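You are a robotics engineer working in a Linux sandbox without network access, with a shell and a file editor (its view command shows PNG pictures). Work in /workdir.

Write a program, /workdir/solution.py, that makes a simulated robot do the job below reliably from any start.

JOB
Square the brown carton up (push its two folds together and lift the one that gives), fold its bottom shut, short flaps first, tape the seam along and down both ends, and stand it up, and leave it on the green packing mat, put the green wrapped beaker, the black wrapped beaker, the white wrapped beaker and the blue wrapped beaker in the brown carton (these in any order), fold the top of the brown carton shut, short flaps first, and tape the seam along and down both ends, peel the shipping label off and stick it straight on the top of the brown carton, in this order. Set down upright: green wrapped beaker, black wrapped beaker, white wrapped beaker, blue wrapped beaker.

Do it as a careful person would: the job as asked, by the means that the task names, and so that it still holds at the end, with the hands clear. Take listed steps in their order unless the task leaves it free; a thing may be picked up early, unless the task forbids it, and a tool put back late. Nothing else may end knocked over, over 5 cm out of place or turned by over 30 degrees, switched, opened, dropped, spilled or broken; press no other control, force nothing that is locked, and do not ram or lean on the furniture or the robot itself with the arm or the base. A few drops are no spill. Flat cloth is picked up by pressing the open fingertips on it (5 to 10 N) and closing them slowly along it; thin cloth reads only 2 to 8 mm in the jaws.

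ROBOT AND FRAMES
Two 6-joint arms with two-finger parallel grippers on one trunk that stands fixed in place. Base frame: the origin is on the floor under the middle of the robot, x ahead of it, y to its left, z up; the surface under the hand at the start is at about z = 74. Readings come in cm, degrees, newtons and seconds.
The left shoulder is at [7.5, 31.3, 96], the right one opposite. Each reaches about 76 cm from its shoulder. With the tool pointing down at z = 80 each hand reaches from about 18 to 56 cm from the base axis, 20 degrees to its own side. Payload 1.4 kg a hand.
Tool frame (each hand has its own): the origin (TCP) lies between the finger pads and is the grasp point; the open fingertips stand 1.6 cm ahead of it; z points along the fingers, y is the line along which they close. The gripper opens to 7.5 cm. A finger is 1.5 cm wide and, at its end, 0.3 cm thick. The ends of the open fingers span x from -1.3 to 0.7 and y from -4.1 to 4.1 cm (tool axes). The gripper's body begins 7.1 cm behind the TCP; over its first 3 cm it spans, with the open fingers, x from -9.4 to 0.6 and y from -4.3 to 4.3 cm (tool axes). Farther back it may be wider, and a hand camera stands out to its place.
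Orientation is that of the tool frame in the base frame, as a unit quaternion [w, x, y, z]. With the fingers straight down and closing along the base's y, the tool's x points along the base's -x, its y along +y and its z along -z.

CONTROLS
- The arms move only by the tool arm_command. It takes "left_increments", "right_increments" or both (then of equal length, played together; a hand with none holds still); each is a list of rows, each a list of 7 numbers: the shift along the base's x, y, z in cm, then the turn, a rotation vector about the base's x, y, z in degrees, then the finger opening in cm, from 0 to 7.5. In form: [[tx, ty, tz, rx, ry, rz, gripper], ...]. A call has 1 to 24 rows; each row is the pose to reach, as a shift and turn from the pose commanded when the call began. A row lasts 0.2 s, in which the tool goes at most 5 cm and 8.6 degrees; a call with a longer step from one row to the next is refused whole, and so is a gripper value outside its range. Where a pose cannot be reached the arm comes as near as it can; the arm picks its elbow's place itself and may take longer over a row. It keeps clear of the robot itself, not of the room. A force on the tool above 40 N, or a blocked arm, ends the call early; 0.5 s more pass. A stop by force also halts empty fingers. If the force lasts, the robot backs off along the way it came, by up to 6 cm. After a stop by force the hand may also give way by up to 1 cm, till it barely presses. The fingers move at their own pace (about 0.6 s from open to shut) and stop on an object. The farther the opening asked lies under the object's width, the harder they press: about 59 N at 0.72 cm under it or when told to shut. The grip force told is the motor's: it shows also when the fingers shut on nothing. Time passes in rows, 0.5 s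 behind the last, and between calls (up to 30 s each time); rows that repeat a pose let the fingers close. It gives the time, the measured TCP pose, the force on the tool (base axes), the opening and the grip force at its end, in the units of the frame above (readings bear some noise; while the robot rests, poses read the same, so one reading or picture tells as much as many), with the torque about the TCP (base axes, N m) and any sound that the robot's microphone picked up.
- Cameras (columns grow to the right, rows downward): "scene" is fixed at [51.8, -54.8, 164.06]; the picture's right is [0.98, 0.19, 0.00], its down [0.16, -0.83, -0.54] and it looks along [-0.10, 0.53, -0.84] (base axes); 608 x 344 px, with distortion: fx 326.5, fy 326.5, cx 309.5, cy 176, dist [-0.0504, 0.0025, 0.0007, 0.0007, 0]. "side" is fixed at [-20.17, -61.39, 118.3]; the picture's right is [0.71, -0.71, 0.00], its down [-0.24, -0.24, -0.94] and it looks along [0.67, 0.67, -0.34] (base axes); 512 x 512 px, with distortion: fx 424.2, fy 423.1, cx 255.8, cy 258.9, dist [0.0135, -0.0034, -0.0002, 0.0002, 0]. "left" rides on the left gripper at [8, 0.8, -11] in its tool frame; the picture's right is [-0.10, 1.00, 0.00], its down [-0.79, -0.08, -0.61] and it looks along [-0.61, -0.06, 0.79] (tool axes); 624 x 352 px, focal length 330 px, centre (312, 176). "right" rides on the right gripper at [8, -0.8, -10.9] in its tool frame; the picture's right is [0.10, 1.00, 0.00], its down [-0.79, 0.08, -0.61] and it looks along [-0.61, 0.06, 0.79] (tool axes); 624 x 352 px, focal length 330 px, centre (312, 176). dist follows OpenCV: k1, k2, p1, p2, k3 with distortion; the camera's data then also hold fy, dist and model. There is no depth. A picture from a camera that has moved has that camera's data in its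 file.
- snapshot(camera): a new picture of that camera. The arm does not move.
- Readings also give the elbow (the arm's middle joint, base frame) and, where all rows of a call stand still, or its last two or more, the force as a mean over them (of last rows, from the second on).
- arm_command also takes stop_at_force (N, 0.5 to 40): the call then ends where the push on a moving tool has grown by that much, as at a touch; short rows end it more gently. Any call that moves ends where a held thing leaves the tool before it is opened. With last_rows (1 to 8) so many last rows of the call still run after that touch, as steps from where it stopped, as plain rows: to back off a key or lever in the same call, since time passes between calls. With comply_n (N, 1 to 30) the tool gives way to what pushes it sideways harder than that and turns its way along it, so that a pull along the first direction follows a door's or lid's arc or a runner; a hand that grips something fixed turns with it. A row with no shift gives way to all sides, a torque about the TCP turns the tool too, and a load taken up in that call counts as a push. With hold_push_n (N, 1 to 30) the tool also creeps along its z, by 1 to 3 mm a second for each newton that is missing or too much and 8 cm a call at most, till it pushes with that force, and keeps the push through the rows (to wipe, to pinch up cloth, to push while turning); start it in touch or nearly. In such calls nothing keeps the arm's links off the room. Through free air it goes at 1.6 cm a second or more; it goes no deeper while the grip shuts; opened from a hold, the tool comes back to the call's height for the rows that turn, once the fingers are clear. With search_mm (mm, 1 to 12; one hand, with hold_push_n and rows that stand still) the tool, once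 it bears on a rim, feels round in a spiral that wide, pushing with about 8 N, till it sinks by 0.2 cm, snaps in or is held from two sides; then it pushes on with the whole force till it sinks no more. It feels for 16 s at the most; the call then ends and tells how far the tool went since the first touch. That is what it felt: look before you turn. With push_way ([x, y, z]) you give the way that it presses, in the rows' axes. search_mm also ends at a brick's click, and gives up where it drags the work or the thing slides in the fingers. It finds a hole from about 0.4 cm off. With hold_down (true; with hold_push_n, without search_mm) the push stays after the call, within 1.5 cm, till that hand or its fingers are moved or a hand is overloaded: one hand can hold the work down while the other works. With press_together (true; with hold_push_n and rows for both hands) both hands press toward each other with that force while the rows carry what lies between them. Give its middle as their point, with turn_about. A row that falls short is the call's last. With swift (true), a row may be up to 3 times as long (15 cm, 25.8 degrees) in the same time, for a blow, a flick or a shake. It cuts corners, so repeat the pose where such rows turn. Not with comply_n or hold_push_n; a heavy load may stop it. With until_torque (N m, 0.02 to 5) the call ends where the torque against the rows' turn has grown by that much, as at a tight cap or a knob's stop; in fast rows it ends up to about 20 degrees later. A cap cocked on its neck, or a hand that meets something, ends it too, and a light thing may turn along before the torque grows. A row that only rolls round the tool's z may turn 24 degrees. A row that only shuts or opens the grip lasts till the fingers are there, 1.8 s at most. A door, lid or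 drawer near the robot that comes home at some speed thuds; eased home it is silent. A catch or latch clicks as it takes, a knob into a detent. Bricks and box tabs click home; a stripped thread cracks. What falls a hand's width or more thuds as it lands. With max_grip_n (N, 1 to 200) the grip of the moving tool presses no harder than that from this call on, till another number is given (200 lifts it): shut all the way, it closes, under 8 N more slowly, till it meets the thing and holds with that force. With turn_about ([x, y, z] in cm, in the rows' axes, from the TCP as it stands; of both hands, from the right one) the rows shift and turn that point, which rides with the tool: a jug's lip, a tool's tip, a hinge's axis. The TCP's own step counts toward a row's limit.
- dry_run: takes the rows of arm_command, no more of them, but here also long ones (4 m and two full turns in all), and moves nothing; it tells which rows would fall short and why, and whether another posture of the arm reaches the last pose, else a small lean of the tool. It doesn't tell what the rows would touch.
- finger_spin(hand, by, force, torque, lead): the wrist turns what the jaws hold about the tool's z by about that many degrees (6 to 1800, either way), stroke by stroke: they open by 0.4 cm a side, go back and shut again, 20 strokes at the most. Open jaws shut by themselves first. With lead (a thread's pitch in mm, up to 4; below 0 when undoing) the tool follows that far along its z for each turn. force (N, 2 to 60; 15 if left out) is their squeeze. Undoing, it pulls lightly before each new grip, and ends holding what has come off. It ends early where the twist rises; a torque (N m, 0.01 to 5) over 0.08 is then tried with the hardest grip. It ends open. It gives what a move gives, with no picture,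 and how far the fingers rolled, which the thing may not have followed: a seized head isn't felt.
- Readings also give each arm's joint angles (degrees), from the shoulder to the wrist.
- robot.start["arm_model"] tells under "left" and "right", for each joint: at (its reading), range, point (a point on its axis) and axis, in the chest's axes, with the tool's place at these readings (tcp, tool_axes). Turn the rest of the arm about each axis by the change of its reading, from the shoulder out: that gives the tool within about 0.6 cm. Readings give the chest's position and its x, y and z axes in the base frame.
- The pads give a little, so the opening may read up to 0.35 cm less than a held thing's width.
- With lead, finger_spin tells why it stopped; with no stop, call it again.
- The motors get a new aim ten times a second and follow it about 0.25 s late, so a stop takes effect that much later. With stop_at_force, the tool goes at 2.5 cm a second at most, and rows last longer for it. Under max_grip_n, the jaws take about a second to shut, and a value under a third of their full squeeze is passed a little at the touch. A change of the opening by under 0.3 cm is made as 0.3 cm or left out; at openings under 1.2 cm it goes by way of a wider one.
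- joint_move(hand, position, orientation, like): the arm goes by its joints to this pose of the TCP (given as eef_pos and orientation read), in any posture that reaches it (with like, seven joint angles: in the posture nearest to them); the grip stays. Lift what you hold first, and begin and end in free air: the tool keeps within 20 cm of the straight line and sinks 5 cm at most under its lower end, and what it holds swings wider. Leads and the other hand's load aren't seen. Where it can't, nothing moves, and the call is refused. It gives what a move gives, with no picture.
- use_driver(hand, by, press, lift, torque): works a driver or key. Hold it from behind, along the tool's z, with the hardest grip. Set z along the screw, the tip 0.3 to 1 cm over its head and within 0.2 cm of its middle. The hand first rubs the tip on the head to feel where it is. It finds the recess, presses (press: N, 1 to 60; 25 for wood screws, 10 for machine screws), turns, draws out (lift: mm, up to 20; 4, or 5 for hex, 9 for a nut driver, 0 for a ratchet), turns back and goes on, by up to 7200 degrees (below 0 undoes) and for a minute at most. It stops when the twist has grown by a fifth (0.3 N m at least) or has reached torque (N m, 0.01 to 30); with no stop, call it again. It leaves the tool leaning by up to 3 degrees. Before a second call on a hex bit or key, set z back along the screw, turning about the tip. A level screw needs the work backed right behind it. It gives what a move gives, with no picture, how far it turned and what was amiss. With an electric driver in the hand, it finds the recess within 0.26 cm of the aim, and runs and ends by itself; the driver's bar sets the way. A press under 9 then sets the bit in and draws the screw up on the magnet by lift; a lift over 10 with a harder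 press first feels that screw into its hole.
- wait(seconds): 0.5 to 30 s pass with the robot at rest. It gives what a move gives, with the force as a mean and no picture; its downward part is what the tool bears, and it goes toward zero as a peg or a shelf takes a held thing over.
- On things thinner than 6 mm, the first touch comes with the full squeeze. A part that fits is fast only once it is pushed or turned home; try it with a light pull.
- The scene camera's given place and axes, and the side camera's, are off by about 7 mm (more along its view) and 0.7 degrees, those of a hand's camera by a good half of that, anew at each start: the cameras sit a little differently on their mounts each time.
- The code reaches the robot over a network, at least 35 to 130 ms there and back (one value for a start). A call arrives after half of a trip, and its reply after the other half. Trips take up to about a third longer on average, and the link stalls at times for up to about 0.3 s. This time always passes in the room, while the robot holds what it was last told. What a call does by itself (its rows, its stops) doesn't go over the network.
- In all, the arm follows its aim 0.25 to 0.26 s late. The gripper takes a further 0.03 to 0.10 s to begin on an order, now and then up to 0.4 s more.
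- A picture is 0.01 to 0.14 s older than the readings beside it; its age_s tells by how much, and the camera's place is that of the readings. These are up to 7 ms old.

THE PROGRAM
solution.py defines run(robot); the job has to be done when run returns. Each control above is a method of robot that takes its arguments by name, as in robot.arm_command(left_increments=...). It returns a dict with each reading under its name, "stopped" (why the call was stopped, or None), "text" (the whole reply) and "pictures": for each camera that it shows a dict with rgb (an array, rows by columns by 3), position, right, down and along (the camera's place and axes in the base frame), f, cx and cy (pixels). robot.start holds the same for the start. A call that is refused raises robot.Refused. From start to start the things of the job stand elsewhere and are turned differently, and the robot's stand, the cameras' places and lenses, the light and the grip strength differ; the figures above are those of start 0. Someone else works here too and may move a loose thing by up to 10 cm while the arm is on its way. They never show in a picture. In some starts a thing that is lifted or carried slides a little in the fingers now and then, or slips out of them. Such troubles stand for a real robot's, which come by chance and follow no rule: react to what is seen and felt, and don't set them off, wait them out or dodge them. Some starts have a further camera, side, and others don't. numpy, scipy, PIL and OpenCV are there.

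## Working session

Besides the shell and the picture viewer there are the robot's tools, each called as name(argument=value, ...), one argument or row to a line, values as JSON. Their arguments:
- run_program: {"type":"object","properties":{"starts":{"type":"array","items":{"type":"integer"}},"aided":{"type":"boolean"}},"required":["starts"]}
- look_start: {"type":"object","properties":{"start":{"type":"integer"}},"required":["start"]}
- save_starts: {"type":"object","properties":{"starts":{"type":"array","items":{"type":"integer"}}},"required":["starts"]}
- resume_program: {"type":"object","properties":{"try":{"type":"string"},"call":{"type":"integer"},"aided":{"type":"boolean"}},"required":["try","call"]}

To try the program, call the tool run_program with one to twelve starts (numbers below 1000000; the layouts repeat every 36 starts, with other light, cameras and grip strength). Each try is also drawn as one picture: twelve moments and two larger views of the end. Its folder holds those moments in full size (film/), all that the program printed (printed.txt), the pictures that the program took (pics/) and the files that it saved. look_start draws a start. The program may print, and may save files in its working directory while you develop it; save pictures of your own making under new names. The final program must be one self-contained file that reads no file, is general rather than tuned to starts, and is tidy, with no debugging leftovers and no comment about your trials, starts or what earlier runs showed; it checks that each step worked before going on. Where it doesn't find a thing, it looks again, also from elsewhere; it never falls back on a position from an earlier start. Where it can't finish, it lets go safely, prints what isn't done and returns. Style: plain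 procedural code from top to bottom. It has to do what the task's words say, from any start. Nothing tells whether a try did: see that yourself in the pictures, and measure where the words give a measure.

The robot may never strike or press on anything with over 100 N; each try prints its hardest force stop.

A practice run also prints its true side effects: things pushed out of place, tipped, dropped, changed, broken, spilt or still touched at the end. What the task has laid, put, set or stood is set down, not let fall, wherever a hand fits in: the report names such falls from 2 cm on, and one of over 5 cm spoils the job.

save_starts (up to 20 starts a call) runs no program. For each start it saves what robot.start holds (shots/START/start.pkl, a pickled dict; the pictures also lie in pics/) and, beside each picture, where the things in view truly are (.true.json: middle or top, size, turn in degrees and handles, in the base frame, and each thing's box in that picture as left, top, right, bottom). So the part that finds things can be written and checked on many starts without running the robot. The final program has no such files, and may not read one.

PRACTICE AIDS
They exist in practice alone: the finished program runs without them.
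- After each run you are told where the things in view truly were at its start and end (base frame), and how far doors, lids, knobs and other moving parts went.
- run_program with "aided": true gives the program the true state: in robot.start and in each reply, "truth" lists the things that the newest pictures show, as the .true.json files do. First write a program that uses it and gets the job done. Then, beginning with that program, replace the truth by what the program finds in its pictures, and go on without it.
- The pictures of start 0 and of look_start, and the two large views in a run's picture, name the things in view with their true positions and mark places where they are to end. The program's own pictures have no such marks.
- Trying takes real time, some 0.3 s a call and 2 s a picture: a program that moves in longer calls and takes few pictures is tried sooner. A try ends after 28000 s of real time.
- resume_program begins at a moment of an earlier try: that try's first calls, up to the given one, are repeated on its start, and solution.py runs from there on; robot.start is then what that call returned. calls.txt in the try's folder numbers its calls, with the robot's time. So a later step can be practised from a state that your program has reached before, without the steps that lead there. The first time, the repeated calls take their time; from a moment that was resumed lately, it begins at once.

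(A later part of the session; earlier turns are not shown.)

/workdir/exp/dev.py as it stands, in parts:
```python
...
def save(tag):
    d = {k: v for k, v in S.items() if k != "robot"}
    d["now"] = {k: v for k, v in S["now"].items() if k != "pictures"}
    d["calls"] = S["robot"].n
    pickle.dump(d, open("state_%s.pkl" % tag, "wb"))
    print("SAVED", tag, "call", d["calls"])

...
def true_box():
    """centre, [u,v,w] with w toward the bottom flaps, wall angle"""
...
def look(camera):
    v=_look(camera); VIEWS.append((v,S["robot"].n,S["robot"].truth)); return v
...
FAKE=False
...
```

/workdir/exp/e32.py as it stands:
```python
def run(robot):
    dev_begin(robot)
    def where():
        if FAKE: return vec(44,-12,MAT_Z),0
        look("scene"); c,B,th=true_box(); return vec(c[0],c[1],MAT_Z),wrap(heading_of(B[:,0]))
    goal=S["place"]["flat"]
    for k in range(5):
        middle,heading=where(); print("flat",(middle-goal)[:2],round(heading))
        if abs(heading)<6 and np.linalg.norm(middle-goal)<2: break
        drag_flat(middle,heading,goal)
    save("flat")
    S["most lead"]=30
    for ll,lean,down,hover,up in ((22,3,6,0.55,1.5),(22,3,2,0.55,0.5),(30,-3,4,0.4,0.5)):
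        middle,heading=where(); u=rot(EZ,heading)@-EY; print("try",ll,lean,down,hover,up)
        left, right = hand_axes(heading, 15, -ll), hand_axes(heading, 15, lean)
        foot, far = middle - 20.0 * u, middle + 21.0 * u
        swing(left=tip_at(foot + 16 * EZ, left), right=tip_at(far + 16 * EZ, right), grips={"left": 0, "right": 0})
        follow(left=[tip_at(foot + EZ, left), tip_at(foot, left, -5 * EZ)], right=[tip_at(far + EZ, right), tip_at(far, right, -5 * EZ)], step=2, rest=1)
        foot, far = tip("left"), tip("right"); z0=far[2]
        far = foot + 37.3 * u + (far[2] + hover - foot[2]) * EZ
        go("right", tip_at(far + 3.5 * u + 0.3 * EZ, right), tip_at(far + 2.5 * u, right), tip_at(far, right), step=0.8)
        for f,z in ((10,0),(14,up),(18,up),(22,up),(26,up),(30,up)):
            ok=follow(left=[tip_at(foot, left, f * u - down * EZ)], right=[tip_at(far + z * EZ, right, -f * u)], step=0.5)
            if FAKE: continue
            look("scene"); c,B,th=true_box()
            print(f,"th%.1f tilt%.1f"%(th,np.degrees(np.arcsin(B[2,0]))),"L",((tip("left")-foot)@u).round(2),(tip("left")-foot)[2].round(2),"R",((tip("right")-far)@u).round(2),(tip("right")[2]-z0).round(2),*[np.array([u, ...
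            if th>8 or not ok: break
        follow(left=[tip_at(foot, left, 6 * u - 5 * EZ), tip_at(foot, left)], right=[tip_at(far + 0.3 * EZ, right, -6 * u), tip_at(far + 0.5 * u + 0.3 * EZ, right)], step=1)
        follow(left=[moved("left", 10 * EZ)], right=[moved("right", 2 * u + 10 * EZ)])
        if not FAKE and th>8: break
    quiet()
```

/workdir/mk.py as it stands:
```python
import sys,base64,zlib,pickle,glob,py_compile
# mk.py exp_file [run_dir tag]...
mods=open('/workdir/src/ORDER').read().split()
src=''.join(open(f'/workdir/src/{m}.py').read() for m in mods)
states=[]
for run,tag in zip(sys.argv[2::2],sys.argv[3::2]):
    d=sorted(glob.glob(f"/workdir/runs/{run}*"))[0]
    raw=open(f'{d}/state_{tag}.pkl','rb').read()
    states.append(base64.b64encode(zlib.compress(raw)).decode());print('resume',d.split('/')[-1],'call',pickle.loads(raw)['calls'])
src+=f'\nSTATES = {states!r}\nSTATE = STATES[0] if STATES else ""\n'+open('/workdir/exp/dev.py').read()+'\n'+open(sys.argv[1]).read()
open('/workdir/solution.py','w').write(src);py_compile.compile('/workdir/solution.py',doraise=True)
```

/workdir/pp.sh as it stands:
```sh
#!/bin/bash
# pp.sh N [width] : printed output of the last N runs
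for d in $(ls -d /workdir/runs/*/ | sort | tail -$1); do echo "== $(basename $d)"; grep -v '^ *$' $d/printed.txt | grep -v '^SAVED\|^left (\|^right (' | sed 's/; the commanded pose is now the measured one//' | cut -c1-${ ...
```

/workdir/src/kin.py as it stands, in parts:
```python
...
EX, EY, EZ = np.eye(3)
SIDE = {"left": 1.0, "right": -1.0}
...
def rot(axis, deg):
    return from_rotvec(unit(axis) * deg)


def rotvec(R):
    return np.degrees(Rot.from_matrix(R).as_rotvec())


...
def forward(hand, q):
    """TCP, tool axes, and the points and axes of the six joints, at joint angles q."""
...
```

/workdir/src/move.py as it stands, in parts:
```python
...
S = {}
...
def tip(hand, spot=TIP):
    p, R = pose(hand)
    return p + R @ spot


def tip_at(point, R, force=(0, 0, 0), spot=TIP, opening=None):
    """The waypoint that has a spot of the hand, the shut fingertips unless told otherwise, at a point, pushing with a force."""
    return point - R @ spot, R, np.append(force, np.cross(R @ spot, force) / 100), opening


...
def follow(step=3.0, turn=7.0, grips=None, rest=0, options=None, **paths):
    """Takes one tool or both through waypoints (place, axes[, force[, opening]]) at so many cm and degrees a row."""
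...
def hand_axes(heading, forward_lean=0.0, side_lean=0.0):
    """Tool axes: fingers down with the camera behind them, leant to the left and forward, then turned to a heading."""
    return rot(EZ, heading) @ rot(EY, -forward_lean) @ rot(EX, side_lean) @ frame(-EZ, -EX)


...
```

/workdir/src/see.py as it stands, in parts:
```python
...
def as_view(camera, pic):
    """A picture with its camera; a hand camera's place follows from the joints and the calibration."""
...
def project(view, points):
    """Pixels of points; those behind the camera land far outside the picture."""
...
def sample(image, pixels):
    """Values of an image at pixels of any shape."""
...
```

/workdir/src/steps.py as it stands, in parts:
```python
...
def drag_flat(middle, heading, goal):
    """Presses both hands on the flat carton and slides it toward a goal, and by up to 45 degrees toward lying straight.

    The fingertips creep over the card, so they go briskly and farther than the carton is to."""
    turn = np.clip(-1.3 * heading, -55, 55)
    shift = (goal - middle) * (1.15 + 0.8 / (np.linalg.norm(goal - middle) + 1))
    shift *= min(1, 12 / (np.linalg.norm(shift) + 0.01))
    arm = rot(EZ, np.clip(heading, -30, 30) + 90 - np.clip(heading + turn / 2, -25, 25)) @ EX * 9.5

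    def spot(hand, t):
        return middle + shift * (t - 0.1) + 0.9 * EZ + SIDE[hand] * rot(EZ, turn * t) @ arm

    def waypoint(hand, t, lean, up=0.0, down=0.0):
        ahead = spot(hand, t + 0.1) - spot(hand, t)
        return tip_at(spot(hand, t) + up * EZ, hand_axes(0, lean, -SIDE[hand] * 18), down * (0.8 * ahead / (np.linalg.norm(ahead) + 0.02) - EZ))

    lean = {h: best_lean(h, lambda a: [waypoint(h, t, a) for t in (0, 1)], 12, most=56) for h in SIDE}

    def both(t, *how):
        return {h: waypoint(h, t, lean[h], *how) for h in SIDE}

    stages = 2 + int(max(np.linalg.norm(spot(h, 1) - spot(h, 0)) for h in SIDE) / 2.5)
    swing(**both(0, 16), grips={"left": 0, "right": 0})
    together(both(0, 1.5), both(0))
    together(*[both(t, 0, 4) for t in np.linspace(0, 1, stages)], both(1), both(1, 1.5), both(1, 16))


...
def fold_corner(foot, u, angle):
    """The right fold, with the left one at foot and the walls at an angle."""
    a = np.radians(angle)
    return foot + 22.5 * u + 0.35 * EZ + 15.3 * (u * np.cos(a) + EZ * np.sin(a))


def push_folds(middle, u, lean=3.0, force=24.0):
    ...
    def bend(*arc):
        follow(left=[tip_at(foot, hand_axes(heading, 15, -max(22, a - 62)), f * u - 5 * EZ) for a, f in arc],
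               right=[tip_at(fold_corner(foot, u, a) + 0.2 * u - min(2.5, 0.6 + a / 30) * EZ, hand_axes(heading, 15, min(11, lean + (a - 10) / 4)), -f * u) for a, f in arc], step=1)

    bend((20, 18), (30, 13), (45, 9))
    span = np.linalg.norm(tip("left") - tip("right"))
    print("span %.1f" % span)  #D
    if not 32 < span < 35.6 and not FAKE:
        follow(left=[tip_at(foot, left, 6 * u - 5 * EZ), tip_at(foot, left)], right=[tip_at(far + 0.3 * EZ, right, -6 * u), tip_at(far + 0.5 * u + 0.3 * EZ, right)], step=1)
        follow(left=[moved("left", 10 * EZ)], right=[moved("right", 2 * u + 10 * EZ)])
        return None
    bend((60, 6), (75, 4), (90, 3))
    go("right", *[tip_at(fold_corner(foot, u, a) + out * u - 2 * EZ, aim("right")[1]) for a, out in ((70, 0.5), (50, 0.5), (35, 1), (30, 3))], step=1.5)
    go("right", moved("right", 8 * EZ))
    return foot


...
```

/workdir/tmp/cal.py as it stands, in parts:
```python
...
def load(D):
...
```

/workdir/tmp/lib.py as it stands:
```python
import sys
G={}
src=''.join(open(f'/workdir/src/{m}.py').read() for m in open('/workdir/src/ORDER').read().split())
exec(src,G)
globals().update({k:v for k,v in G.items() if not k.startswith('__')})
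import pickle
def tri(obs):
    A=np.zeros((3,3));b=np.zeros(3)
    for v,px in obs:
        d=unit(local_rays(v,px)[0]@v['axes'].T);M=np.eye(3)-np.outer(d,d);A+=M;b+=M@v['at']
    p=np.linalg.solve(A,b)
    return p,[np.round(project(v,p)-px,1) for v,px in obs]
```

```bash
cd /workdir && cat > tmp/rect.py <<'E'
exec(open('/workdir/tmp/lib.py').read())
import sys,json
from PIL import Image
outs=[]
for f in sys.argv[1:]:
    j=json.load(open(f[:-4]+'.json')); j['rgb']=np.array(Image.open(f).convert('RGB')); v=as_view('x',j)
    xs=np.arange(80,10,-0.2); ys=np.arange(15,-60,-0.2)
    g=np.stack([*np.meshgrid(xs,ys,indexing='ij'),np.full((len(xs),len(ys)),74.2)],-1)
    im=sample(j['rgb'],project(v,g)).copy()
    for x in range(20,80,10): im[int((80-x)/0.2),::4]=255
    for y in range(-50,15,10): im[::4,int((15-y)/0.2)]=255
    outs.append(im)
Image.fromarray(np.hstack(outs)).save('tmp/m.png')
E
python3 tmp/rect.py runs/081_start2/pics/{092,098,104,110}_scene.png
```

```text
(no output)
```

View /workdir/tmp/m.png

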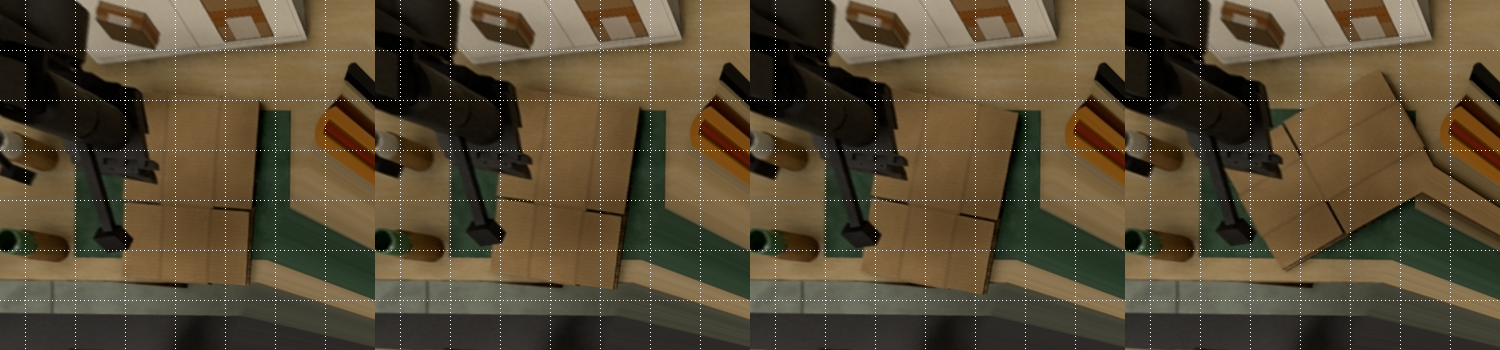

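```bash
cd /workdir && python3 - <<'E'
s=open('src/steps.py').read()
s=s.replace('''    shift *= min(1, 12 / (np.linalg.norm(shift) + 0.01))
    arm = rot(EZ, np.clip(heading, -30, 30) + 90 - np.clip(heading + turn / 2, -25, 25)) @ EX * 9.5
''','''    shift *= min(1, (12 if abs(heading) < 40 else 3) / (np.linalg.norm(shift) + 0.01))
    slant = np.clip(heading + turn / 2, -22, 22) - turn / 2
    across, along = np.abs(rot(EZ, slant - heading) @ EY)[:2]
    arm = rot(EZ, slant) @ EY * min(10.5 / (across + 0.01), 15.5 / (along + 0.01), 9.5 + abs(turn) / 10)
''')
open('src/steps.py','w').write(s)
s=open('exp/e32.py').read()
s=s.replace("for k in range(5):","for k in range(9):").replace("((22,3,6,0.55,1.5),(22,3,2,0.55,0.5),(30,-3,4,0.4,0.5))","((22,3,3,0.55,1.5),)").replace("(30,up))","(30,up),(34,up))")
s=s.replace("""        follow(left=[tip_at(foot, left, 6 * u - 5 * EZ), tip_at""","""        for a,k in ((20,0.85),(30,0.6),(45,0.42)):
            ok=follow(left=[tip_at(foot, left, k*f * u - down * EZ)],right=[tip_at(fold_corner(foot, u, a) + 0.2 * u - min(2.5, 0.6 + a / 30) * EZ, hand_axes(heading, 15, min(11, lean + (a - 10) / 4)), -k*f * u)],step=1)
            if FAKE: continue
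            look("scene"); c,B,th=true_box()
            print(a,"th%.1f tilt%.1f"%(th,np.degrees(np.arcsin(B[2,0]))),"span %.1f"%np.linalg.norm(tip("left")-tip("right")),"L",((tip("left")-foot)@u).round(2),(tip("left")-foot)[2].round(2),*[np.array([u,EZ])@S["now"][h+"_ft_force"] for h in SIDE])
        follow(left=[tip_at(foot, left, 6 * u - 5 * EZ), tip_at""")
open('exp/e32.py','w').write(s)
E
python3 mk.py exp/e32.py 078_start1 s1 078_start2 s1 078_start4 s1 078_start6 s1 078_start20 s1 >/dev/null && python3 fake.py | tail -1
```

```text
None [42.1  -4.68] 42 calls; leant: {}
```

resume_program(
  try="078_start2",
  call=67,
  aided=true,
)

```text
start 2: the program ran to its end; ended at 203 s after 38 calls; force stops 0; side effects: none; picture: runs/082_start2/film.png
truly, at the start (base frame, cm): brown carton middle [39.8, -20.9, 74.4], turned 30.0 degrees; green packing mat top [42.5, -20.0, 74.2], turned -90.0 degrees; green wrapped beaker middle [29.1, 5.2, 77.6], turned -40.0 degrees; brown carton inside top [42.0, -24.8, 82.1], turned 30.0 degrees; black wrapped beaker middle [41.7, 30.4, 77.6], turned -3.0 degrees; white wrapped beaker middle [47.3, 7.6, 77.6], turned -52.0 degrees; blue wrapped beaker middle [31.8, 24.9, 77.6], turned -65.0 degrees; shipping label middle [60.7, 10.4, 81.5], turned -77.0 degrees; brown carton left top flap middle [32.5, -15.3, 75.0], turned to 0.0 degrees (shut 90.0, open 0.0); brown carton front top flap middle [35.4, -13.2, 74.4], turned to 0.1 degrees (shut 90.0, open 0.0); brown carton left wall middle [36.7, -22.7, 75.0], turned to 2.0 degrees (shut 90.0, open 0.0); brown carton left bottom flap middle [40.9, -30.1, 75.0], turned to 0.0 degrees (shut 90.0, open 0.0); brown carton back top flap middle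 [48.4, -5.8, 75.3], turned to 0.0 degrees (shut 90.0, open 0.0); brown carton front bottom flap middle [44.2, -28.7, 74.4], turned to 0.0 degrees (shut 90.0, open 0.0); brown carton back wall middle [52.8, -13.5, 75.3], turned to 178.0 degrees (shut 90.0, open 0.0); brown carton right top flap middle [51.7, -4.4, 74.6], turned to 0.0 degrees (shut 90.0, open 0.0)
truly, at the end (base frame, cm): green packing mat top [42.5, -20.0, 74.2], turned -90.0 degrees; green wrapped beaker middle [29.1, 5.2, 77.6], turned -40.0 degrees; brown carton inside top [41.8, -14.2, 82.0], turned -96.0 degrees; black wrapped beaker middle [41.7, 30.4, 77.6], turned -3.0 degrees; white wrapped beaker middle [47.3, 7.6, 77.6], turned -52.0 degrees; blue wrapped beaker middle [31.8, 24.9, 77.6], turned -65.0 degrees; shipping label middle [60.7, 10.4, 81.5], turned -77.0 degrees; brown carton left wall middle [46.6, -11.1, 75.5], turned to 5.8 degrees (shut 90.0, open 0.0); brown carton left bottom flap middle [38.1, -10.2, 75.5], turned to 0.0 degrees (shut 90.0, open 0.0); brown carton right wall middle [44.3, -33.0, 75.1], turned to 5.8 degrees (shut 90.0, open 0.0); brown carton left top flap middle [55.0, -12.0, 75.5], turned to 0.3 degrees (shut 90.0, open 0.0); brown carton right bottom flap middle [35.8, -32.1, 75.1], turned to 0.0 degrees (shut 90.0, open 0.0); brown carton back wall middle [44.7, -29.5, 76.3], turned to 174.2 degrees (shut 90.0, open 0.0); red tape gun middle [46.9, -56.5, 76.9], turned 21.0 degrees; brown carton front bottom flap middle [37.4, -13.7, 74.4], turned to 0.0 degrees (shut 90.0, open 0.0); brown carton right top flap middle [52.7, -33.9, 75.1], turned to -0.0 degrees (shut 90.0, open 0.0)
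truly, parts that move: brown carton left top flap turns from 90 (shut) to 0 (open) degrees: 0 at the start, 0 to 0.5 on the way, 0.3 at the end; brown carton front top flap turns from 90 (shut) to 0 (open) degrees: 0.1 at the start, -0.1 to 0.1 on the way, 0 at the end; brown carton left wall turns from 90 (shut) to 0 (open) degrees: 2 at the start, 2 to 42.2 on the way, 5.8 at the end; brown carton left bottom flap turns from 90 (shut) to 0 (open) degrees: 0 at the start, 0 to 0 on the way, 0 at the end; brown carton back top flap turns from 90 (shut) to 0 (open) degrees: 0 at the start, 0 to 0.5 on the way, 0.4 at the end; brown carton front bottom flap turns from 90 (shut) to 0 (open) degrees: 0 at the start, 0 to 0 on the way, 0 at the end; brown carton back wall turns from 90 (shut) to 0 (open) degrees: 178 at the start, 137.8 to 178 on the way, 174.2 at the end; brown carton right top flap turns from 90 (shut) to 0 (open) degrees: 0 at the start, -0.1 to 0 on the way, -0 at the end
```

resume_program(
  try="078_start4",
  call=67,
  aided=true,
)

```text
start 4: the program ran to its end; ended at 176 s after 27 calls; force stops 0; side effects: none; picture: runs/083_start4/film.png
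truly, at the start (base frame, cm): brown carton middle [54.8, -16.4, 74.4], turned -94.0 degrees; green packing mat top [52.5, -20.0, 74.2], turned -90.0 degrees; green wrapped beaker middle [37.1, 3.9, 77.7], turned -51.0 degrees; brown carton inside top [50.4, -16.0, 82.0], turned -94.0 degrees; black wrapped beaker middle [42.7, 23.9, 77.6], turned 112.0 degrees; white wrapped beaker middle [47.4, 8.2, 77.6], turned 161.0 degrees; blue wrapped beaker middle [56.5, 12.5, 77.6], turned 42.0 degrees; shipping label middle [68.7, 16.4, 81.5], turned -54.0 degrees; brown carton left bottom flap middle [46.6, -12.2, 75.0], turned to 0.0 degrees (shut 90.0, open 0.0); brown carton front bottom flap middle [46.0, -15.7, 74.4], turned to 0.0 degrees (shut 90.0, open 0.0); brown carton back bottom flap middle [44.9, -30.6, 75.3], turned to 0.0 degrees (shut 90.0, open 0.0); brown carton left wall middle [55.1, -12.8, 75.0], turned to 2.0 degrees (shut 90.0, open 0.0); brown carton right bottom flap middle [45.0, -34.2, 74.6], turned to -0.0 degrees (shut 90.0, open 0.0)
truly, at the end (base frame, cm): green packing mat top [52.5, -20.0, 74.2], turned -90.0 degrees; green wrapped beaker middle [37.1, 3.9, 77.7], turned -51.0 degrees; brown carton inside top [44.5, -16.6, 82.0], turned -88.0 degrees; black wrapped beaker middle [42.7, 23.9, 77.6], turned 112.0 degrees; white wrapped beaker middle [47.4, 8.2, 77.6], turned 161.0 degrees; blue wrapped beaker middle [56.5, 12.5, 77.6], turned 42.0 degrees; shipping label middle [68.7, 16.4, 81.5], turned -54.0 degrees; brown carton right wall middle [49.6, -35.0, 74.6], turned to 2.0 degrees (shut 90.0, open 0.0); brown carton left wall middle [48.8, -13.0, 75.0], turned to 2.0 degrees (shut 90.0, open 0.0); brown carton right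 bottom flap middle [41.1, -35.3, 74.6], turned to 0.0 degrees (shut 90.0, open 0.0); brown carton back wall middle [49.4, -31.5, 75.3], turned to 178.0 degrees (shut 90.0, open 0.0); brown carton left bottom flap middle [40.3, -13.3, 75.0], turned to 0.3 degrees (shut 90.0, open 0.0); brown carton back bottom flap middle [40.6, -31.8, 75.3], turned to 0.0 degrees (shut 90.0, open 0.0); brown carton left top flap middle [57.3, -12.7, 75.0], turned to 0.0 degrees (shut 90.0, open 0.0); brown carton right top flap middle [58.0, -34.7, 74.6], turned to 0.0 degrees (shut 90.0, open 0.0); brown carton front bottom flap middle [40.0, -16.8, 74.4], turned to 0.0 degrees (shut 90.0, open 0.0)
truly, parts that move: brown carton left bottom flap turns from 90 (shut) to 0 (open) degrees: 0 at the start, 0 to 0.4 on the way, 0.3 at the end; brown carton front bottom flap turns from 90 (shut) to 0 (open) degrees: 0 at the start, 0 to 0 on the way, 0 at the end; brown carton back bottom flap turns from 90 (shut) to 0 (open) degrees: 0 at the start, 0 to 0 on the way, 0 at the end; brown carton left wall turns from 90 (shut) to 0 (open) degrees: 2 at the start, 2 to 2 on the way, 2 at the end; brown carton right bottom flap turns from 90 (shut) to 0 (open) degrees: -0 at the start, -0 to -0 on the way, 0 at the end; brown carton right wall turns from 90 (shut) to 0 (open) degrees: 2 at the start, 2 to 2 on the way, 2 at the end; brown carton back wall turns from 90 (shut) to 0 (open) degrees: 178 at the start, 178 to 178 on the way, 178 at the end; brown carton right top flap turns from 90 (shut) to 0 (open) degrees: -0 at the start, -0 to -0 on the way, 0 at the end
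```

resume_program(
  try="078_start6",
  call=69,
  aided=true,
)

```text
start 6: the program ran to its end; ended at 208 s after 41 calls; force stops 0; side effects: none; picture: runs/084_start6/film.png
truly, at the start (base frame, cm): brown carton middle [52.3, -4.0, 74.4], turned -106.0 degrees; green packing mat top [47.5, -10.0, 74.2], turned -90.0 degrees; green wrapped beaker middle [37.5, 19.4, 77.6], turned -106.0 degrees; brown carton inside top [48.0, -2.8, 82.0], turned -106.0 degrees; black wrapped beaker middle [34.5, 35.3, 77.6], turned -174.0 degrees; white wrapped beaker middle [36.4, 27.1, 77.6], turned 94.0 degrees; blue wrapped beaker middle [31.3, 0.5, 77.7], turned 20.0 degrees; shipping label middle [55.4, 23.6, 81.5], turned -58.0 degrees; brown carton back bottom flap middle [39.7, -16.1, 75.3], turned to 0.0 degrees (shut 90.0, open 0.0); brown carton right bottom flap middle [39.2, -19.6, 74.6], turned to -0.0 degrees (shut 90.0, open 0.0); brown carton front bottom flap middle [43.7, -1.6, 74.4], turned to 0.0 degrees (shut 90.0, open 0.0); brown carton left bottom flap middle [45.1, 1.7, 75.0], turned to 0.0 degrees (shut 90.0, open 0.0); label feeder middle [57.6, 24.9, 77.7], turned -58.0 degrees; brown carton back wall middle [48.3, -18.4, 75.3], turned to 178.0 degrees (shut 90.0, open 0.0); brown carton left wall middle [53.2, -0.6, 75.0], turned to 2.0 degrees (shut 90.0, open 0.0); brown carton back top flap middle [56.9, -20.8, 75.3], turned to 0.0 degrees (shut 90.0, open 0.0)
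truly, at the end (base frame, cm): brown carton middle [47.0, -4.7, 74.4], turned -95.0 degrees; green packing mat top [47.5, -10.0, 74.2], turned -90.0 degrees; green wrapped beaker middle [37.5, 19.4, 77.6], turned -106.0 degrees; brown carton inside top [42.5, -4.3, 82.0], turned -95.0 degrees; black wrapped beaker middle [34.5, 35.3, 77.6], turned -174.0 degrees; white wrapped beaker middle [36.4, 27.1, 77.6], turned 94.0 degrees; blue wrapped beaker middle [30.9, 0.5, 77.7], turned 18.0 degrees; shipping label middle [55.4, 23.6, 81.5], turned -58.0 degrees; brown carton left wall middle [47.3, -1.1, 75.8], turned to 7.7 degrees (shut 90.0, open 0.0); brown carton right wall middle [45.4, -23.1, 75.4], turned to 7.7 degrees (shut 90.0, open 0.0); brown carton left bottom flap middle [38.8, -0.4, 75.8], turned to 0.2 degrees (shut 90.0, open 0.0); brown carton back wall middle [45.7, -19.5, 76.8], turned to 172.3 degrees (shut 90.0, open 0.0); brown carton right bottom flap middle [37.0, -22.4, 75.4], turned to -0.0 degrees (shut 90.0, open 0.0); brown carton left top flap middle [55.7, -1.8, 75.8], turned to 0.0 degrees (shut 90.0, open 0.0); brown carton right top flap middle [53.9, -23.8, 75.4], turned to -0.0 degrees (shut 90.0, open 0.0); brown carton back bottom flap middle [36.9, -18.8, 76.8], turned to 0.0 degrees (shut 90.0, open 0.0)
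truly, parts that move: brown carton back bottom flap turns from 90 (shut) to 0 (open) degrees: 0 at the start, 0 to 0 on the way, 0 at the end; brown carton right bottom flap turns from 90 (shut) to 0 (open) degrees: -0 at the start, -0 to -0 on the way, -0 at the end; brown carton front bottom flap turns from 90 (shut) to 0 (open) degrees: 0 at the start, 0 to 0.2 on the way, 0.2 at the end; brown carton left bottom flap turns from 90 (shut) to 0 (open) degrees: 0 at the start, 0 to 0.4 on the way, 0.2 at the end; brown carton back wall turns from 90 (shut) to 0 (open) degrees: 178 at the start, 134.2 to 178 on the way, 172.3 at the end; brown carton left wall turns from 90 (shut) to 0 (open) degrees: 2 at the start, 2 to 45.8 on the way, 7.7 at the end; brown carton back top flap turns from 90 (shut) to 0 (open) degrees: 0 at the start, 0 to 0 on the way, 0 at the end; brown carton left top flap turns from 90 (shut) to 0 (open) degrees: 0 at the start, 0 to 0 on the way, 0 at the end
```

resume_program(
  try="078_start20",
  call=68,
  aided=true,
)

```text
start 20: the program ran to its end; ended at 175 s after 31 calls; force stops 0; side effects: none; picture: runs/085_start20/film.png
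truly, at the start (base frame, cm): brown carton middle [42.8, -21.3, 74.4], turned -68.0 degrees; green packing mat top [42.5, -25.0, 74.2], turned -90.0 degrees; green wrapped beaker middle [31.8, 5.5, 77.6], turned 164.0 degrees; brown carton inside top [38.7, -23.0, 82.0], turned -68.0 degrees; black wrapped beaker middle [29.2, 15.1, 77.6], turned 10.0 degrees; white wrapped beaker middle [41.5, 1.9, 77.6], turned -13.0 degrees; blue wrapped beaker middle [39.8, 16.6, 77.6], turned -140.0 degrees; shipping label middle [52.7, 12.2, 81.5], turned -93.0 degrees; brown carton left bottom flap middle [33.6, -21.3, 75.0], turned to 0.0 degrees (shut 90.0, open 0.0); brown carton front bottom flap middle [34.6, -24.7, 74.4], turned to 0.0 degrees (shut 90.0, open 0.0); brown carton left wall middle [41.5, -18.1, 75.0], turned to 2.0 degrees (shut 90.0, open 0.0); brown carton left top flap middle [49.3, -14.8, 75.0], turned to 0.0 degrees (shut 90.0, open 0.0); brown carton front top flap middle [51.0, -17.9, 74.4], turned to 0.0 degrees (shut 90.0, open 0.0); brown carton back bottom flap middle [40.3, -38.5, 75.3], turned to 0.0 degrees (shut 90.0, open 0.0); brown carton back wall middle [48.5, -35.2, 75.3], turned to 178.0 degrees (shut 90.0, open 0.0); brown carton right bottom flap middle [42.0, -41.6, 74.6], turned to -0.0 degrees (shut 90.0, open 0.0)
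truly, at the end (base frame, cm): brown carton middle [45.3, -20.7, 74.4], turned -95.0 degrees; green packing mat top [42.5, -25.0, 74.2], turned -90.0 degrees; green wrapped beaker middle [31.8, 5.5, 77.6], turned 164.0 degrees; brown carton inside top [40.8, -20.4, 82.0], turned -95.0 degrees; black wrapped beaker middle [29.2, 15.1, 77.6], turned 10.0 degrees; white wrapped beaker middle [41.5, 1.9, 77.6], turned -13.0 degrees; blue wrapped beaker middle [39.8, 16.6, 77.6], turned -140.0 degrees; shipping label middle [52.7, 12.2, 81.5], turned -93.0 degrees; brown carton left wall middle [45.6, -17.2, 75.0], turned to 2.0 degrees (shut 90.0, open 0.0); brown carton right wall middle [43.8, -39.2, 74.6], turned to 2.0 degrees (shut 90.0, open 0.0); brown carton left bottom flap middle [37.1, -16.6, 75.0], turned to 0.0 degrees (shut 90.0, open 0.0); brown carton right bottom flap middle [35.3, -38.5, 74.6], turned to 0.0 degrees (shut 90.0, open 0.0); brown carton back wall middle [44.1, -35.7, 75.3], turned to 178.0 degrees (shut 90.0, open 0.0); brown carton left top flap middle [54.0, -17.9, 75.0], turned to 0.0 degrees (shut 90.0, open 0.0); brown carton right top flap middle [52.3, -39.9, 74.6], turned to 0.0 degrees (shut 90.0, open 0.0); brown carton back bottom flap middle [35.2, -35.0, 75.3], turned to 0.0 degrees (shut 90.0, open 0.0)
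truly, parts that move: brown carton left bottom flap turns from 90 (shut) to 0 (open) degrees: 0 at the start, 0 to 0 on the way, 0 at the end; brown carton front bottom flap turns from 90 (shut) to 0 (open) degrees: 0 at the start, 0 to 0 on the way, 0 at the end; brown carton left wall turns from 90 (shut) to 0 (open) degrees: 2 at the start, 2 to 7.7 on the way, 2 at the end; brown carton left top flap turns from 90 (shut) to 0 (open) degrees: 0 at the start, 0 to 0 on the way, 0 at the end; brown carton front top flap turns from 90 (shut) to 0 (open) degrees: 0 at the start, 0 to 0.1 on the way, 0.1 at the end; brown carton back bottom flap turns from 90 (shut) to 0 (open) degrees: 0 at the start, 0 to 0 on the way, 0 at the end; brown carton back wall turns from 90 (shut) to 0 (open) degrees: 178 at the start, 172.3 to 178 on the way, 178 at the end; brown carton right bottom flap turns from 90 (shut) to 0 (open) degrees: -0 at the start, -0 to -0 on the way, 0 at the end
```

```bash
cd /workdir && ./pp.sh 4 160
```

```text
== 082_start2
state match [17.5, 0.1, 12.1, 11.1, 6.2]
flat [2.29 7.37] 120
flat [1.84 5.4 ] 91
flat [1.79 3.05] 37
flat [1.33 0.06] -12
flat [0.86 0.11] -5
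try 22 3 3 0.55 1.5
10 th2.0 tilt-0.1 L 0.63 0.26 R -0.15 0.27 [-8.28  3.5 ] [9.42 0.2 ]
14 th2.0 tilt2.4 L 0.8 0.41 R -0.45 1.97 [-11.75   0.4 ] [13.86  0.3 ]
18 th8.4 tilt-0.1 L 0.95 0.45 R -0.62 2.0 [-16.55   0.9 ] [17.64  0.7 ]
20 th17.3 tilt-0.1 span 35.7 L 0.82 0.33 [-13.42   3.9 ] [12.82  1.5 ]
30 th27.0 tilt-0.2 span 35.5 L 0.67 0.3 [-9.88  3.4 ] [8.05 1.1 ]
45 th42.2 tilt-0.3 span 34.6 L 0.46 0.15 [-6.23  4.7 ] [7.43 2.5 ]
== 083_start4
state match [22.8, 12.1, 0.1, 12.1, 17.0]
flat [7.03 1.1 ] -4
flat [4.71 0.7 ] -3
flat [1.79 0.31] 1
try 22 3 3 0.55 1.5
10 th2.0 tilt-0.1 L 0.54 0.36 R -0.54 0.22 [-9.6  4. ] [10.18 -0.4 ]
14 th2.0 tilt2.5 L 0.67 0.36 R -0.68 1.77 [-12.83   2.2 ] [14.1 -0.9]
   #85 stopped in row 4 (left hand): the arm was blocked (hand on something outside)
18 th2.0 tilt-0.1 L 0.3 0.29 R 0.21 1.75 [0.2 0.3] [-0.19 -0.4 ]
20 th2.0 tilt-0.1 span 17.7 L 9.01 4.44 [-1.54  0.1 ] [-0.22 -1.1 ]
30 th2.0 tilt-0.0 span 22.4 L 6.21 2.49 [-0.02  0.6 ] [ 0.66 -0.6 ]
45 th2.0 tilt-0.1 span 25.0 L 4.4 1.23 [0.27 0.9 ] [ 0.45 -0.6 ]
== 084_start6
state match [13.7, 11.2, 12.1, 0.1, 15.8]
flat [6.3  2.53] -15
flat [4.2  1.96] -8
flat [2.59 1.19] -3
flat [2.05 0.95] -2
flat [1.9  0.86] -3
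flat [1.74 0.74] -3
try 22 3 3 0.55 1.5
10 th2.0 tilt-0.1 L 1.97 0.28 R 1.17 0.18 [-5.5  0.8] [13.07  0.7 ]
14 th2.0 tilt3.1 L 1.87 0.28 R 0.66 2.18 [-11.7   1.8] [15.51 -0.5 ]
18 th3.7 tilt2.4 L 1.91 0.39 R 0.44 2.23 [-15.48   1.  ] [17.19  1.1 ]
22 th10.9 tilt-0.1 L 2.05 0.43 R 0.12 2.41 [-18.86   0.2 ] [22.71  2.5 ]
20 th20.6 tilt-0.2 span 35.4 L 1.81 0.32 [-14.09   2.6 ] [17.05  2.3 ]
30 th31.0 tilt-0.2 span 35.1 L 1.61 0.29 [-9.72  4.1 ] [12.   3.3]
45 th45.8 tilt-0.4 span 33.9 L 1.49 0.23 [-6.14  2.4 ] [10.56  5.4 ]
== 085_start20
state match [23.4, 6.1, 17.0, 15.8, 0.0]
flat [1.65 1.03] 22
flat [0.79 0.13] -8
flat [0.58 0.11] -5
try 22 3 3 0.55 1.5
10 th2.0 tilt-0.1 L 0.62 0.34 R -0.28 0.32 [-8.57  3.9 ] [10.02  0.9 ]
14 th2.0 tilt2.0 L 0.81 0.43 R -0.48 1.77 [-12.71   2.3 ] [13.7 -0.8]
18 th7.6 tilt-0.1 L 0.94 0.46 R -0.69 1.81 [-17.48   2.4 ] [18.2  1.1]
22 th7.7 tilt-0.1 L 1.09 0.61 R -0.88 1.78 [-20.86   1.6 ] [21.41  1.8 ]
   #90 stopped in row 4 (left hand): the arm was blocked (hand on something outside)
26 th2.0 tilt-0.1 L 0.63 0.45 R 0.04 1.83 [-1.76 -0.4 ] [ 0.82 -0.3 ]
20 th2.0 tilt-0.1 span 11.2 L 12.84 7.66 [ 0.28 -0.7 ] [0.08 0.1 ]
30 th2.0 tilt-0.1 span 16.9 L 9.29 4.25 [-0.42  0.7 ] [ 0.37 -0.6 ]
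45 th2.0 tilt-0.1 span 21.2 L 6.45 2.24 [-0.32  0.4 ] [-1.22 -0.7 ]
```

```bash
cd /workdir && cat > tmp/blk.py <<'E'
exec(open('/workdir/tmp/lib.py').read())
import pickle,glob
for r in ("080","082","083","084","085"):
    L=pickle.load(open(glob.glob(f'runs/{r}*/log.pkl')[0],'rb'))
    print(r)
    for e in L:
        for h in SIDE:
            sent,drag,q,ft=e[h]; a,b=forward(h,sent),forward(h,q); lag=np.linalg.norm(a[0]-b[0])
            if lag>8.3: print("  ",h[0],"lag %.1f rot %.0f"%(lag,np.linalg.norm(rotvec(a[1]@b[1].T))),(sent-q).round(1),"q",q.round(0),"F %.0f"%np.linalg.norm(ft[:3]))
E
python3 tmp/blk.py; grep -h "^8[3-6] " runs/083*/calls.txt
```

```text
080
   r lag 9.9 rot 20 [  5.4  -0.8  -0.3  -1.9 -19.4   5.1] q [ 5. 43. 93. 36. 88.  1.] F 18
   l lag 8.9 rot 19 [  5.1   0.3  -1.4  -8.  -15.5   3.9] q [ 18.  39. 109.   6.  71.  22.] F 20
   r lag 11.8 rot 24 [  6.5  -0.6  -0.5  -2.4 -23.3   6.2] q [ 5. 43. 93. 36. 88.  1.] F 22
   l lag 10.9 rot 24 [  6.2  -0.   -1.7  -9.8 -18.8   4.7] q [ 18.  39. 109.   6.  70.  22.] F 24
   r lag 13.6 rot 28 [  7.7   0.   -0.5  -2.8 -26.7   7.2] q [ 5. 42. 93. 36. 87.  1.] F 27
082
   l lag 9.9 rot 19 [  5.   -0.2  -2.3  -9.8 -12.5   3.9] q [34. 54. 81. 19. 75. 32.] F 17
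   r lag 9.0 rot 20 [  4.6   0.3   1.3   4.9 -17.8   4.8] q [-17.  32. 113.  20.  84. -10.] F 18
083
084
   r lag 9.8 rot 21 [  5.4  -0.5  -0.3  -1.  -19.8   5.4] q [ -1.  33. 110.  20.  90.   1.] F 17
   l lag 10.1 rot 20 [  5.4  -0.9  -1.7  -8.1 -15.6   4.3] q [23. 46. 96. 13. 72. 19.] F 19
   r lag 11.5 rot 25 [  6.4  -0.5  -0.   -1.7 -23.3   6.2] q [ -1.  33. 109.  20.  89.   1.] F 23
   r lag 9.1 rot 21 [  4.5  -0.2  -0.   -0.1 -19.8   4.4] q [ -1.  30. 108.  25.  87.   1.] F 17
085
   l lag 10.3 rot 20 [  4.9  -0.4  -2.4 -11.6 -11.7   3.7] q [38. 58. 72. 22. 76. 35.] F 18
   r lag 10.1 rot 23 [  4.6   0.9   1.8   9.1 -17.6   5. ] q [-26.  34. 108.  22.  79. -21.] F 18
   l lag 12.8 rot 24 [  6.   -0.6  -2.8 -14.6 -14.6   4.7] q [38. 58. 72. 22. 76. 35.] F 21
   r lag 12.2 rot 28 [  5.6   1.5   2.3  10.7 -21.3   6.1] q [-26.  34. 108.  23.  79. -21.] F 21
83 162.1 s arm_command
84 162.2 s snapshot
85 164.3 s arm_command
86 164.4 s snapshot
```

```bash
cd /workdir && python3 - <<'E'
s=open('src/steps.py').read()
s=s.replace("(1.15 + 0.8 / (np.linalg.norm(goal - middle) + 1))","(1.25 + 3 / (np.linalg.norm(goal - middle) + 1.5))").replace("for h in SIDE) / 2.5)","for h in SIDE) / 3)")
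open('src/steps.py','w').write(s)
s=open('exp/e32.py').read()
s=s.replace("-f * u)], step=0.5)","-f * u)], step=0.5, rest=3, options=dict(comply_n=30))").replace("-k*f * u)],step=1)","-k*f * u)],step=1,options=dict(comply_n=30))").replace("if th>8 or not ok","if (th>6 and f>25) or not ok")
open('exp/e32.py','w').write(s)
E
python3 mk.py exp/e32.py 078_start1 s1 078_start2 s1 078_start4 s1 078_start6 s1 078_start20 s1 >/dev/null && python3 fake.py | tail -1
```

```text
None [42.1  -4.68] 42 calls; leant: {}
```

resume_program(
  try="078_start4",
  call=67,
  aided=true,
)

```text
start 4: the program ran to its end; ended at 179 s after 27 calls; force stops 0; side effects: none; picture: runs/086_start4/film.png
truly, at the start (base frame, cm): brown carton middle [54.8, -16.4, 74.4], turned -94.0 degrees; green packing mat top [52.5, -20.0, 74.2], turned -90.0 degrees; green wrapped beaker middle [37.1, 3.9, 77.7], turned -51.0 degrees; brown carton inside top [50.4, -16.0, 82.0], turned -94.0 degrees; black wrapped beaker middle [42.7, 23.9, 77.6], turned 112.0 degrees; white wrapped beaker middle [47.4, 8.2, 77.6], turned 161.0 degrees; blue wrapped beaker middle [56.5, 12.5, 77.6], turned 42.0 degrees; shipping label middle [68.7, 16.4, 81.5], turned -54.0 degrees; brown carton left bottom flap middle [46.6, -12.2, 75.0], turned to 0.0 degrees (shut 90.0, open 0.0); brown carton front bottom flap middle [46.0, -15.7, 74.4], turned to 0.0 degrees (shut 90.0, open 0.0); brown carton back bottom flap middle [44.9, -30.6, 75.3], turned to 0.0 degrees (shut 90.0, open 0.0); brown carton left wall middle [55.1, -12.8, 75.0], turned to 2.0 degrees (shut 90.0, open 0.0); brown carton right bottom flap middle [45.0, -34.2, 74.6], turned to -0.0 degrees (shut 90.0, open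 0.0)
truly, at the end (base frame, cm): green packing mat top [52.5, -20.0, 74.2], turned -90.0 degrees; green wrapped beaker middle [37.1, 3.9, 77.7], turned -51.0 degrees; brown carton inside top [43.2, -16.0, 82.0], turned -87.0 degrees; black wrapped beaker middle [42.7, 23.9, 77.6], turned 112.0 degrees; white wrapped beaker middle [47.4, 8.2, 77.6], turned 161.0 degrees; blue wrapped beaker middle [56.5, 12.5, 77.6], turned 42.0 degrees; shipping label middle [68.7, 16.4, 81.5], turned -54.0 degrees; brown carton left wall middle [47.5, -12.3, 75.0], turned to 2.0 degrees (shut 90.0, open 0.0); brown carton right wall middle [48.7, -34.3, 74.6], turned to 2.0 degrees (shut 90.0, open 0.0); brown carton right bottom flap middle [40.2, -34.7, 74.6], turned to 0.1 degrees (shut 90.0, open 0.0); brown carton left bottom flap middle [39.0, -12.7, 75.0], turned to 0.3 degrees (shut 90.0, open 0.0); brown carton back wall middle [48.5, -30.8, 75.3], turned to 178.0 degrees (shut 90.0, open 0.0); brown carton back bottom flap middle [39.6, -31.2, 75.3], turned to 0.2 degrees (shut 90.0, open 0.0); brown carton left top flap middle [56.0, -11.8, 75.0], turned to 0.0 degrees (shut 90.0, open 0.0); brown carton right top flap middle [57.1, -33.8, 74.6], turned to -0.0 degrees (shut 90.0, open 0.0); brown carton front bottom flap middle [38.8, -16.3, 74.4], turned to 0.0 degrees (shut 90.0, open 0.0)
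truly, parts that move: brown carton left bottom flap turns from 90 (shut) to 0 (open) degrees: 0 at the start, 0 to 0.3 on the way, 0.3 at the end; brown carton front bottom flap turns from 90 (shut) to 0 (open) degrees: 0 at the start, 0 to 0 on the way, 0 at the end; brown carton back bottom flap turns from 90 (shut) to 0 (open) degrees: 0 at the start, 0 to 0.2 on the way, 0.2 at the end; brown carton left wall turns from 90 (shut) to 0 (open) degrees: 2 at the start, 2 to 2 on the way, 2 at the end; brown carton right bottom flap turns from 90 (shut) to 0 (open) degrees: -0 at the start, -0 to 0.1 on the way, 0.1 at the end; brown carton right wall turns from 90 (shut) to 0 (open) degrees: 2 at the start, 2 to 2 on the way, 2 at the end; brown carton back wall turns from 90 (shut) to 0 (open) degrees: 178 at the start, 178 to 178 on the way, 178 at the end; brown carton right top flap turns from 90 (shut) to 0 (open) degrees: -0 at the start, -0 to -0 on the way, -0 at the end
```

```bash
cd /workdir && ./pp.sh 1 160
```

```text
== 086_start4
state match [22.8, 12.1, 0.1, 12.1, 17.0]
flat [7.03 1.1 ] -4
flat [2.58 0.39] -1
flat [0.5  0.03] 1
try 22 3 3 0.55 1.5
10 th2.0 tilt-0.2 L 0.61 0.37 R -0.48 0.28 [-7.99  3.2 ] [10.08  0.2 ]
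14 th2.0 tilt2.0 L 0.76 0.41 R -0.65 1.65 [-13.41   1.1 ] [13.81 -0.2 ]
   #85 stopped in row 7 (left hand): the arm was blocked (hand on something outside)
18 th2.0 tilt-0.1 L 0.37 0.3 R 0.33 1.74 [-1.3 -0.2] [-0.4 -0.3]
20 th2.0 tilt-0.1 span 18.1 L 8.83 4.62 [-0.63 -0.2 ] [ 0.31 -0.4 ]
30 th2.0 tilt-0.1 span 22.3 L 6.28 2.69 [0.19 0.7 ] [ 0.55 -0.2 ]
45 th2.0 tilt-0.1 span 24.9 L 4.29 1.35 [-0.2 -0.2] [-0.62 -0.9 ]
```

```bash
cd /workdir && cat > tmp/blk2.py <<'E'
exec(open('/workdir/tmp/lib.py').read())
import pickle,glob
for r in ("086",):
    L=pickle.load(open(glob.glob(f'runs/{r}*/log.pkl')[0],'rb'))
    for e in L:
        for h in SIDE:
            sent,drag,q,ft=e[h]; a,b=forward(h,sent),forward(h,q); lag=np.linalg.norm(a[0]-b[0])
            if lag>6.3: print("  ",h[0],"lag %.1f rot %.0f"%(lag,np.linalg.norm(rotvec(a[1]@b[1].T))),(sent-q).round(1),"q",q.round(0),"F %.0f"%np.linalg.norm(ft[:3]),a[0],b[0])
for r in ("080","084","085"):
    L=pickle.load(open(glob.glob(f'runs/{r}*/log.pkl')[0],'rb'))
    for e in L:
        for h in SIDE:
            sent,drag,q,ft=e[h]; a,b=forward(h,sent),forward(h,q); lag=np.linalg.norm(a[0]-b[0])
            if lag>10: print(r,"  ",h[0],"lag %.1f"%lag,a[0],b[0])
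E
python3 tmp/blk2.py; grep -l "was blocked" runs/*/printed.txt | head -20; grep -h "was blocked" runs/*/printed.txt | cut -c1-150
```

```text
   l lag 8.1 rot 15 [ 3.6 -0.5 -1.7 -9.7 -8.6  3.2] q [36. 50. 86. 13. 80. 33.] F 13 [ 44.63 -11.57  81.23] [45.24 -4.61 77.12]
   r lag 7.7 rot 15 [  4.1  -0.1   0.5   6.1 -13.2   3.7] q [-16.  48.  86.  40.  80. -14.] F 14 [ 45.15 -32.26  78.13] [ 46.61 -39.73  76.97]
080    r lag 11.8 [ 45.15 -14.42  79.61] [ 46.08 -25.96  77.3 ]
080    l lag 10.9 [42.91  0.64 81.57] [44.53 10.23 76.66]
080    r lag 13.6 [ 44.58 -12.52  80.26] [ 46.17 -25.75  77.72]
084    l lag 10.1 [44.2  -3.18 80.92] [45.92  5.6  76.17]
084    r lag 11.5 [ 44.45 -18.77  80.01] [ 45.03 -30.11  78.02]
085    l lag 10.3 [ 42.61 -17.23  81.77] [44.8  -8.56 76.58]
085    r lag 10.1 [ 39.53 -35.72  78.06] [ 41.73 -45.61  77.79]
085    l lag 12.8 [ 41.72 -19.15  83.47] [44.78 -8.7  76.73]
085    r lag 12.2 [ 38.7  -33.58  78.27] [ 41.63 -45.41  77.75]
runs/009_start1/printed.txt
runs/028_start1/printed.txt
runs/065_start1/printed.txt
runs/068_start1/printed.txt
runs/072_start1/printed.txt
runs/073_start1/printed.txt
runs/083_start4/printed.txt
runs/085_start20/printed.txt
runs/086_start4/printed.txt
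   #80 stops so far: 1 / stopped in row 2 (right hand): the arm was blocked; the commanded pose is now the measured one
stopped: stopped in row 2 (right hand): the arm was blocked; the commanded pose is now the measured one
L6 R8 up1.5 th2.0 [10 2.0 z0.0 r0.3][10 2.0 z0.6 r1.1][14 2.0 z0.6 r1.3][18 2.0 z0.5 r1.0][22 2.1 z0.5 r1.1]   #101 stopped in row 4 (left hand): the 
   #140 stopped in row 5 (left hand): the arm was blocked (hand on something outside); the commanded pose is now the measured one
   #141 stopped in row 8 (left hand): the arm was blocked (hand on something outside); the commanded pose is now the measured one
   #140 stopped in row 4 (left hand): the arm was blocked (hand on something outside); the commanded pose is now the measured one
   #353 stopped in row 6 (left hand): the arm was blocked (hand on something outside); the commanded pose is now the measured one
   #350 stopped in row 20 (left hand): the arm was blocked; the commanded pose is now the measured one
   #85 stopped in row 4 (left hand): the arm was blocked (hand on something outside); the commanded pose is now the measured one
   #90 stopped in row 4 (left hand): the arm was blocked (hand on something outside); the commanded pose is now the measured one
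   #85 stopped in row 7 (left hand): the arm was blocked (hand on something outside); the commanded pose is now the measured one
```

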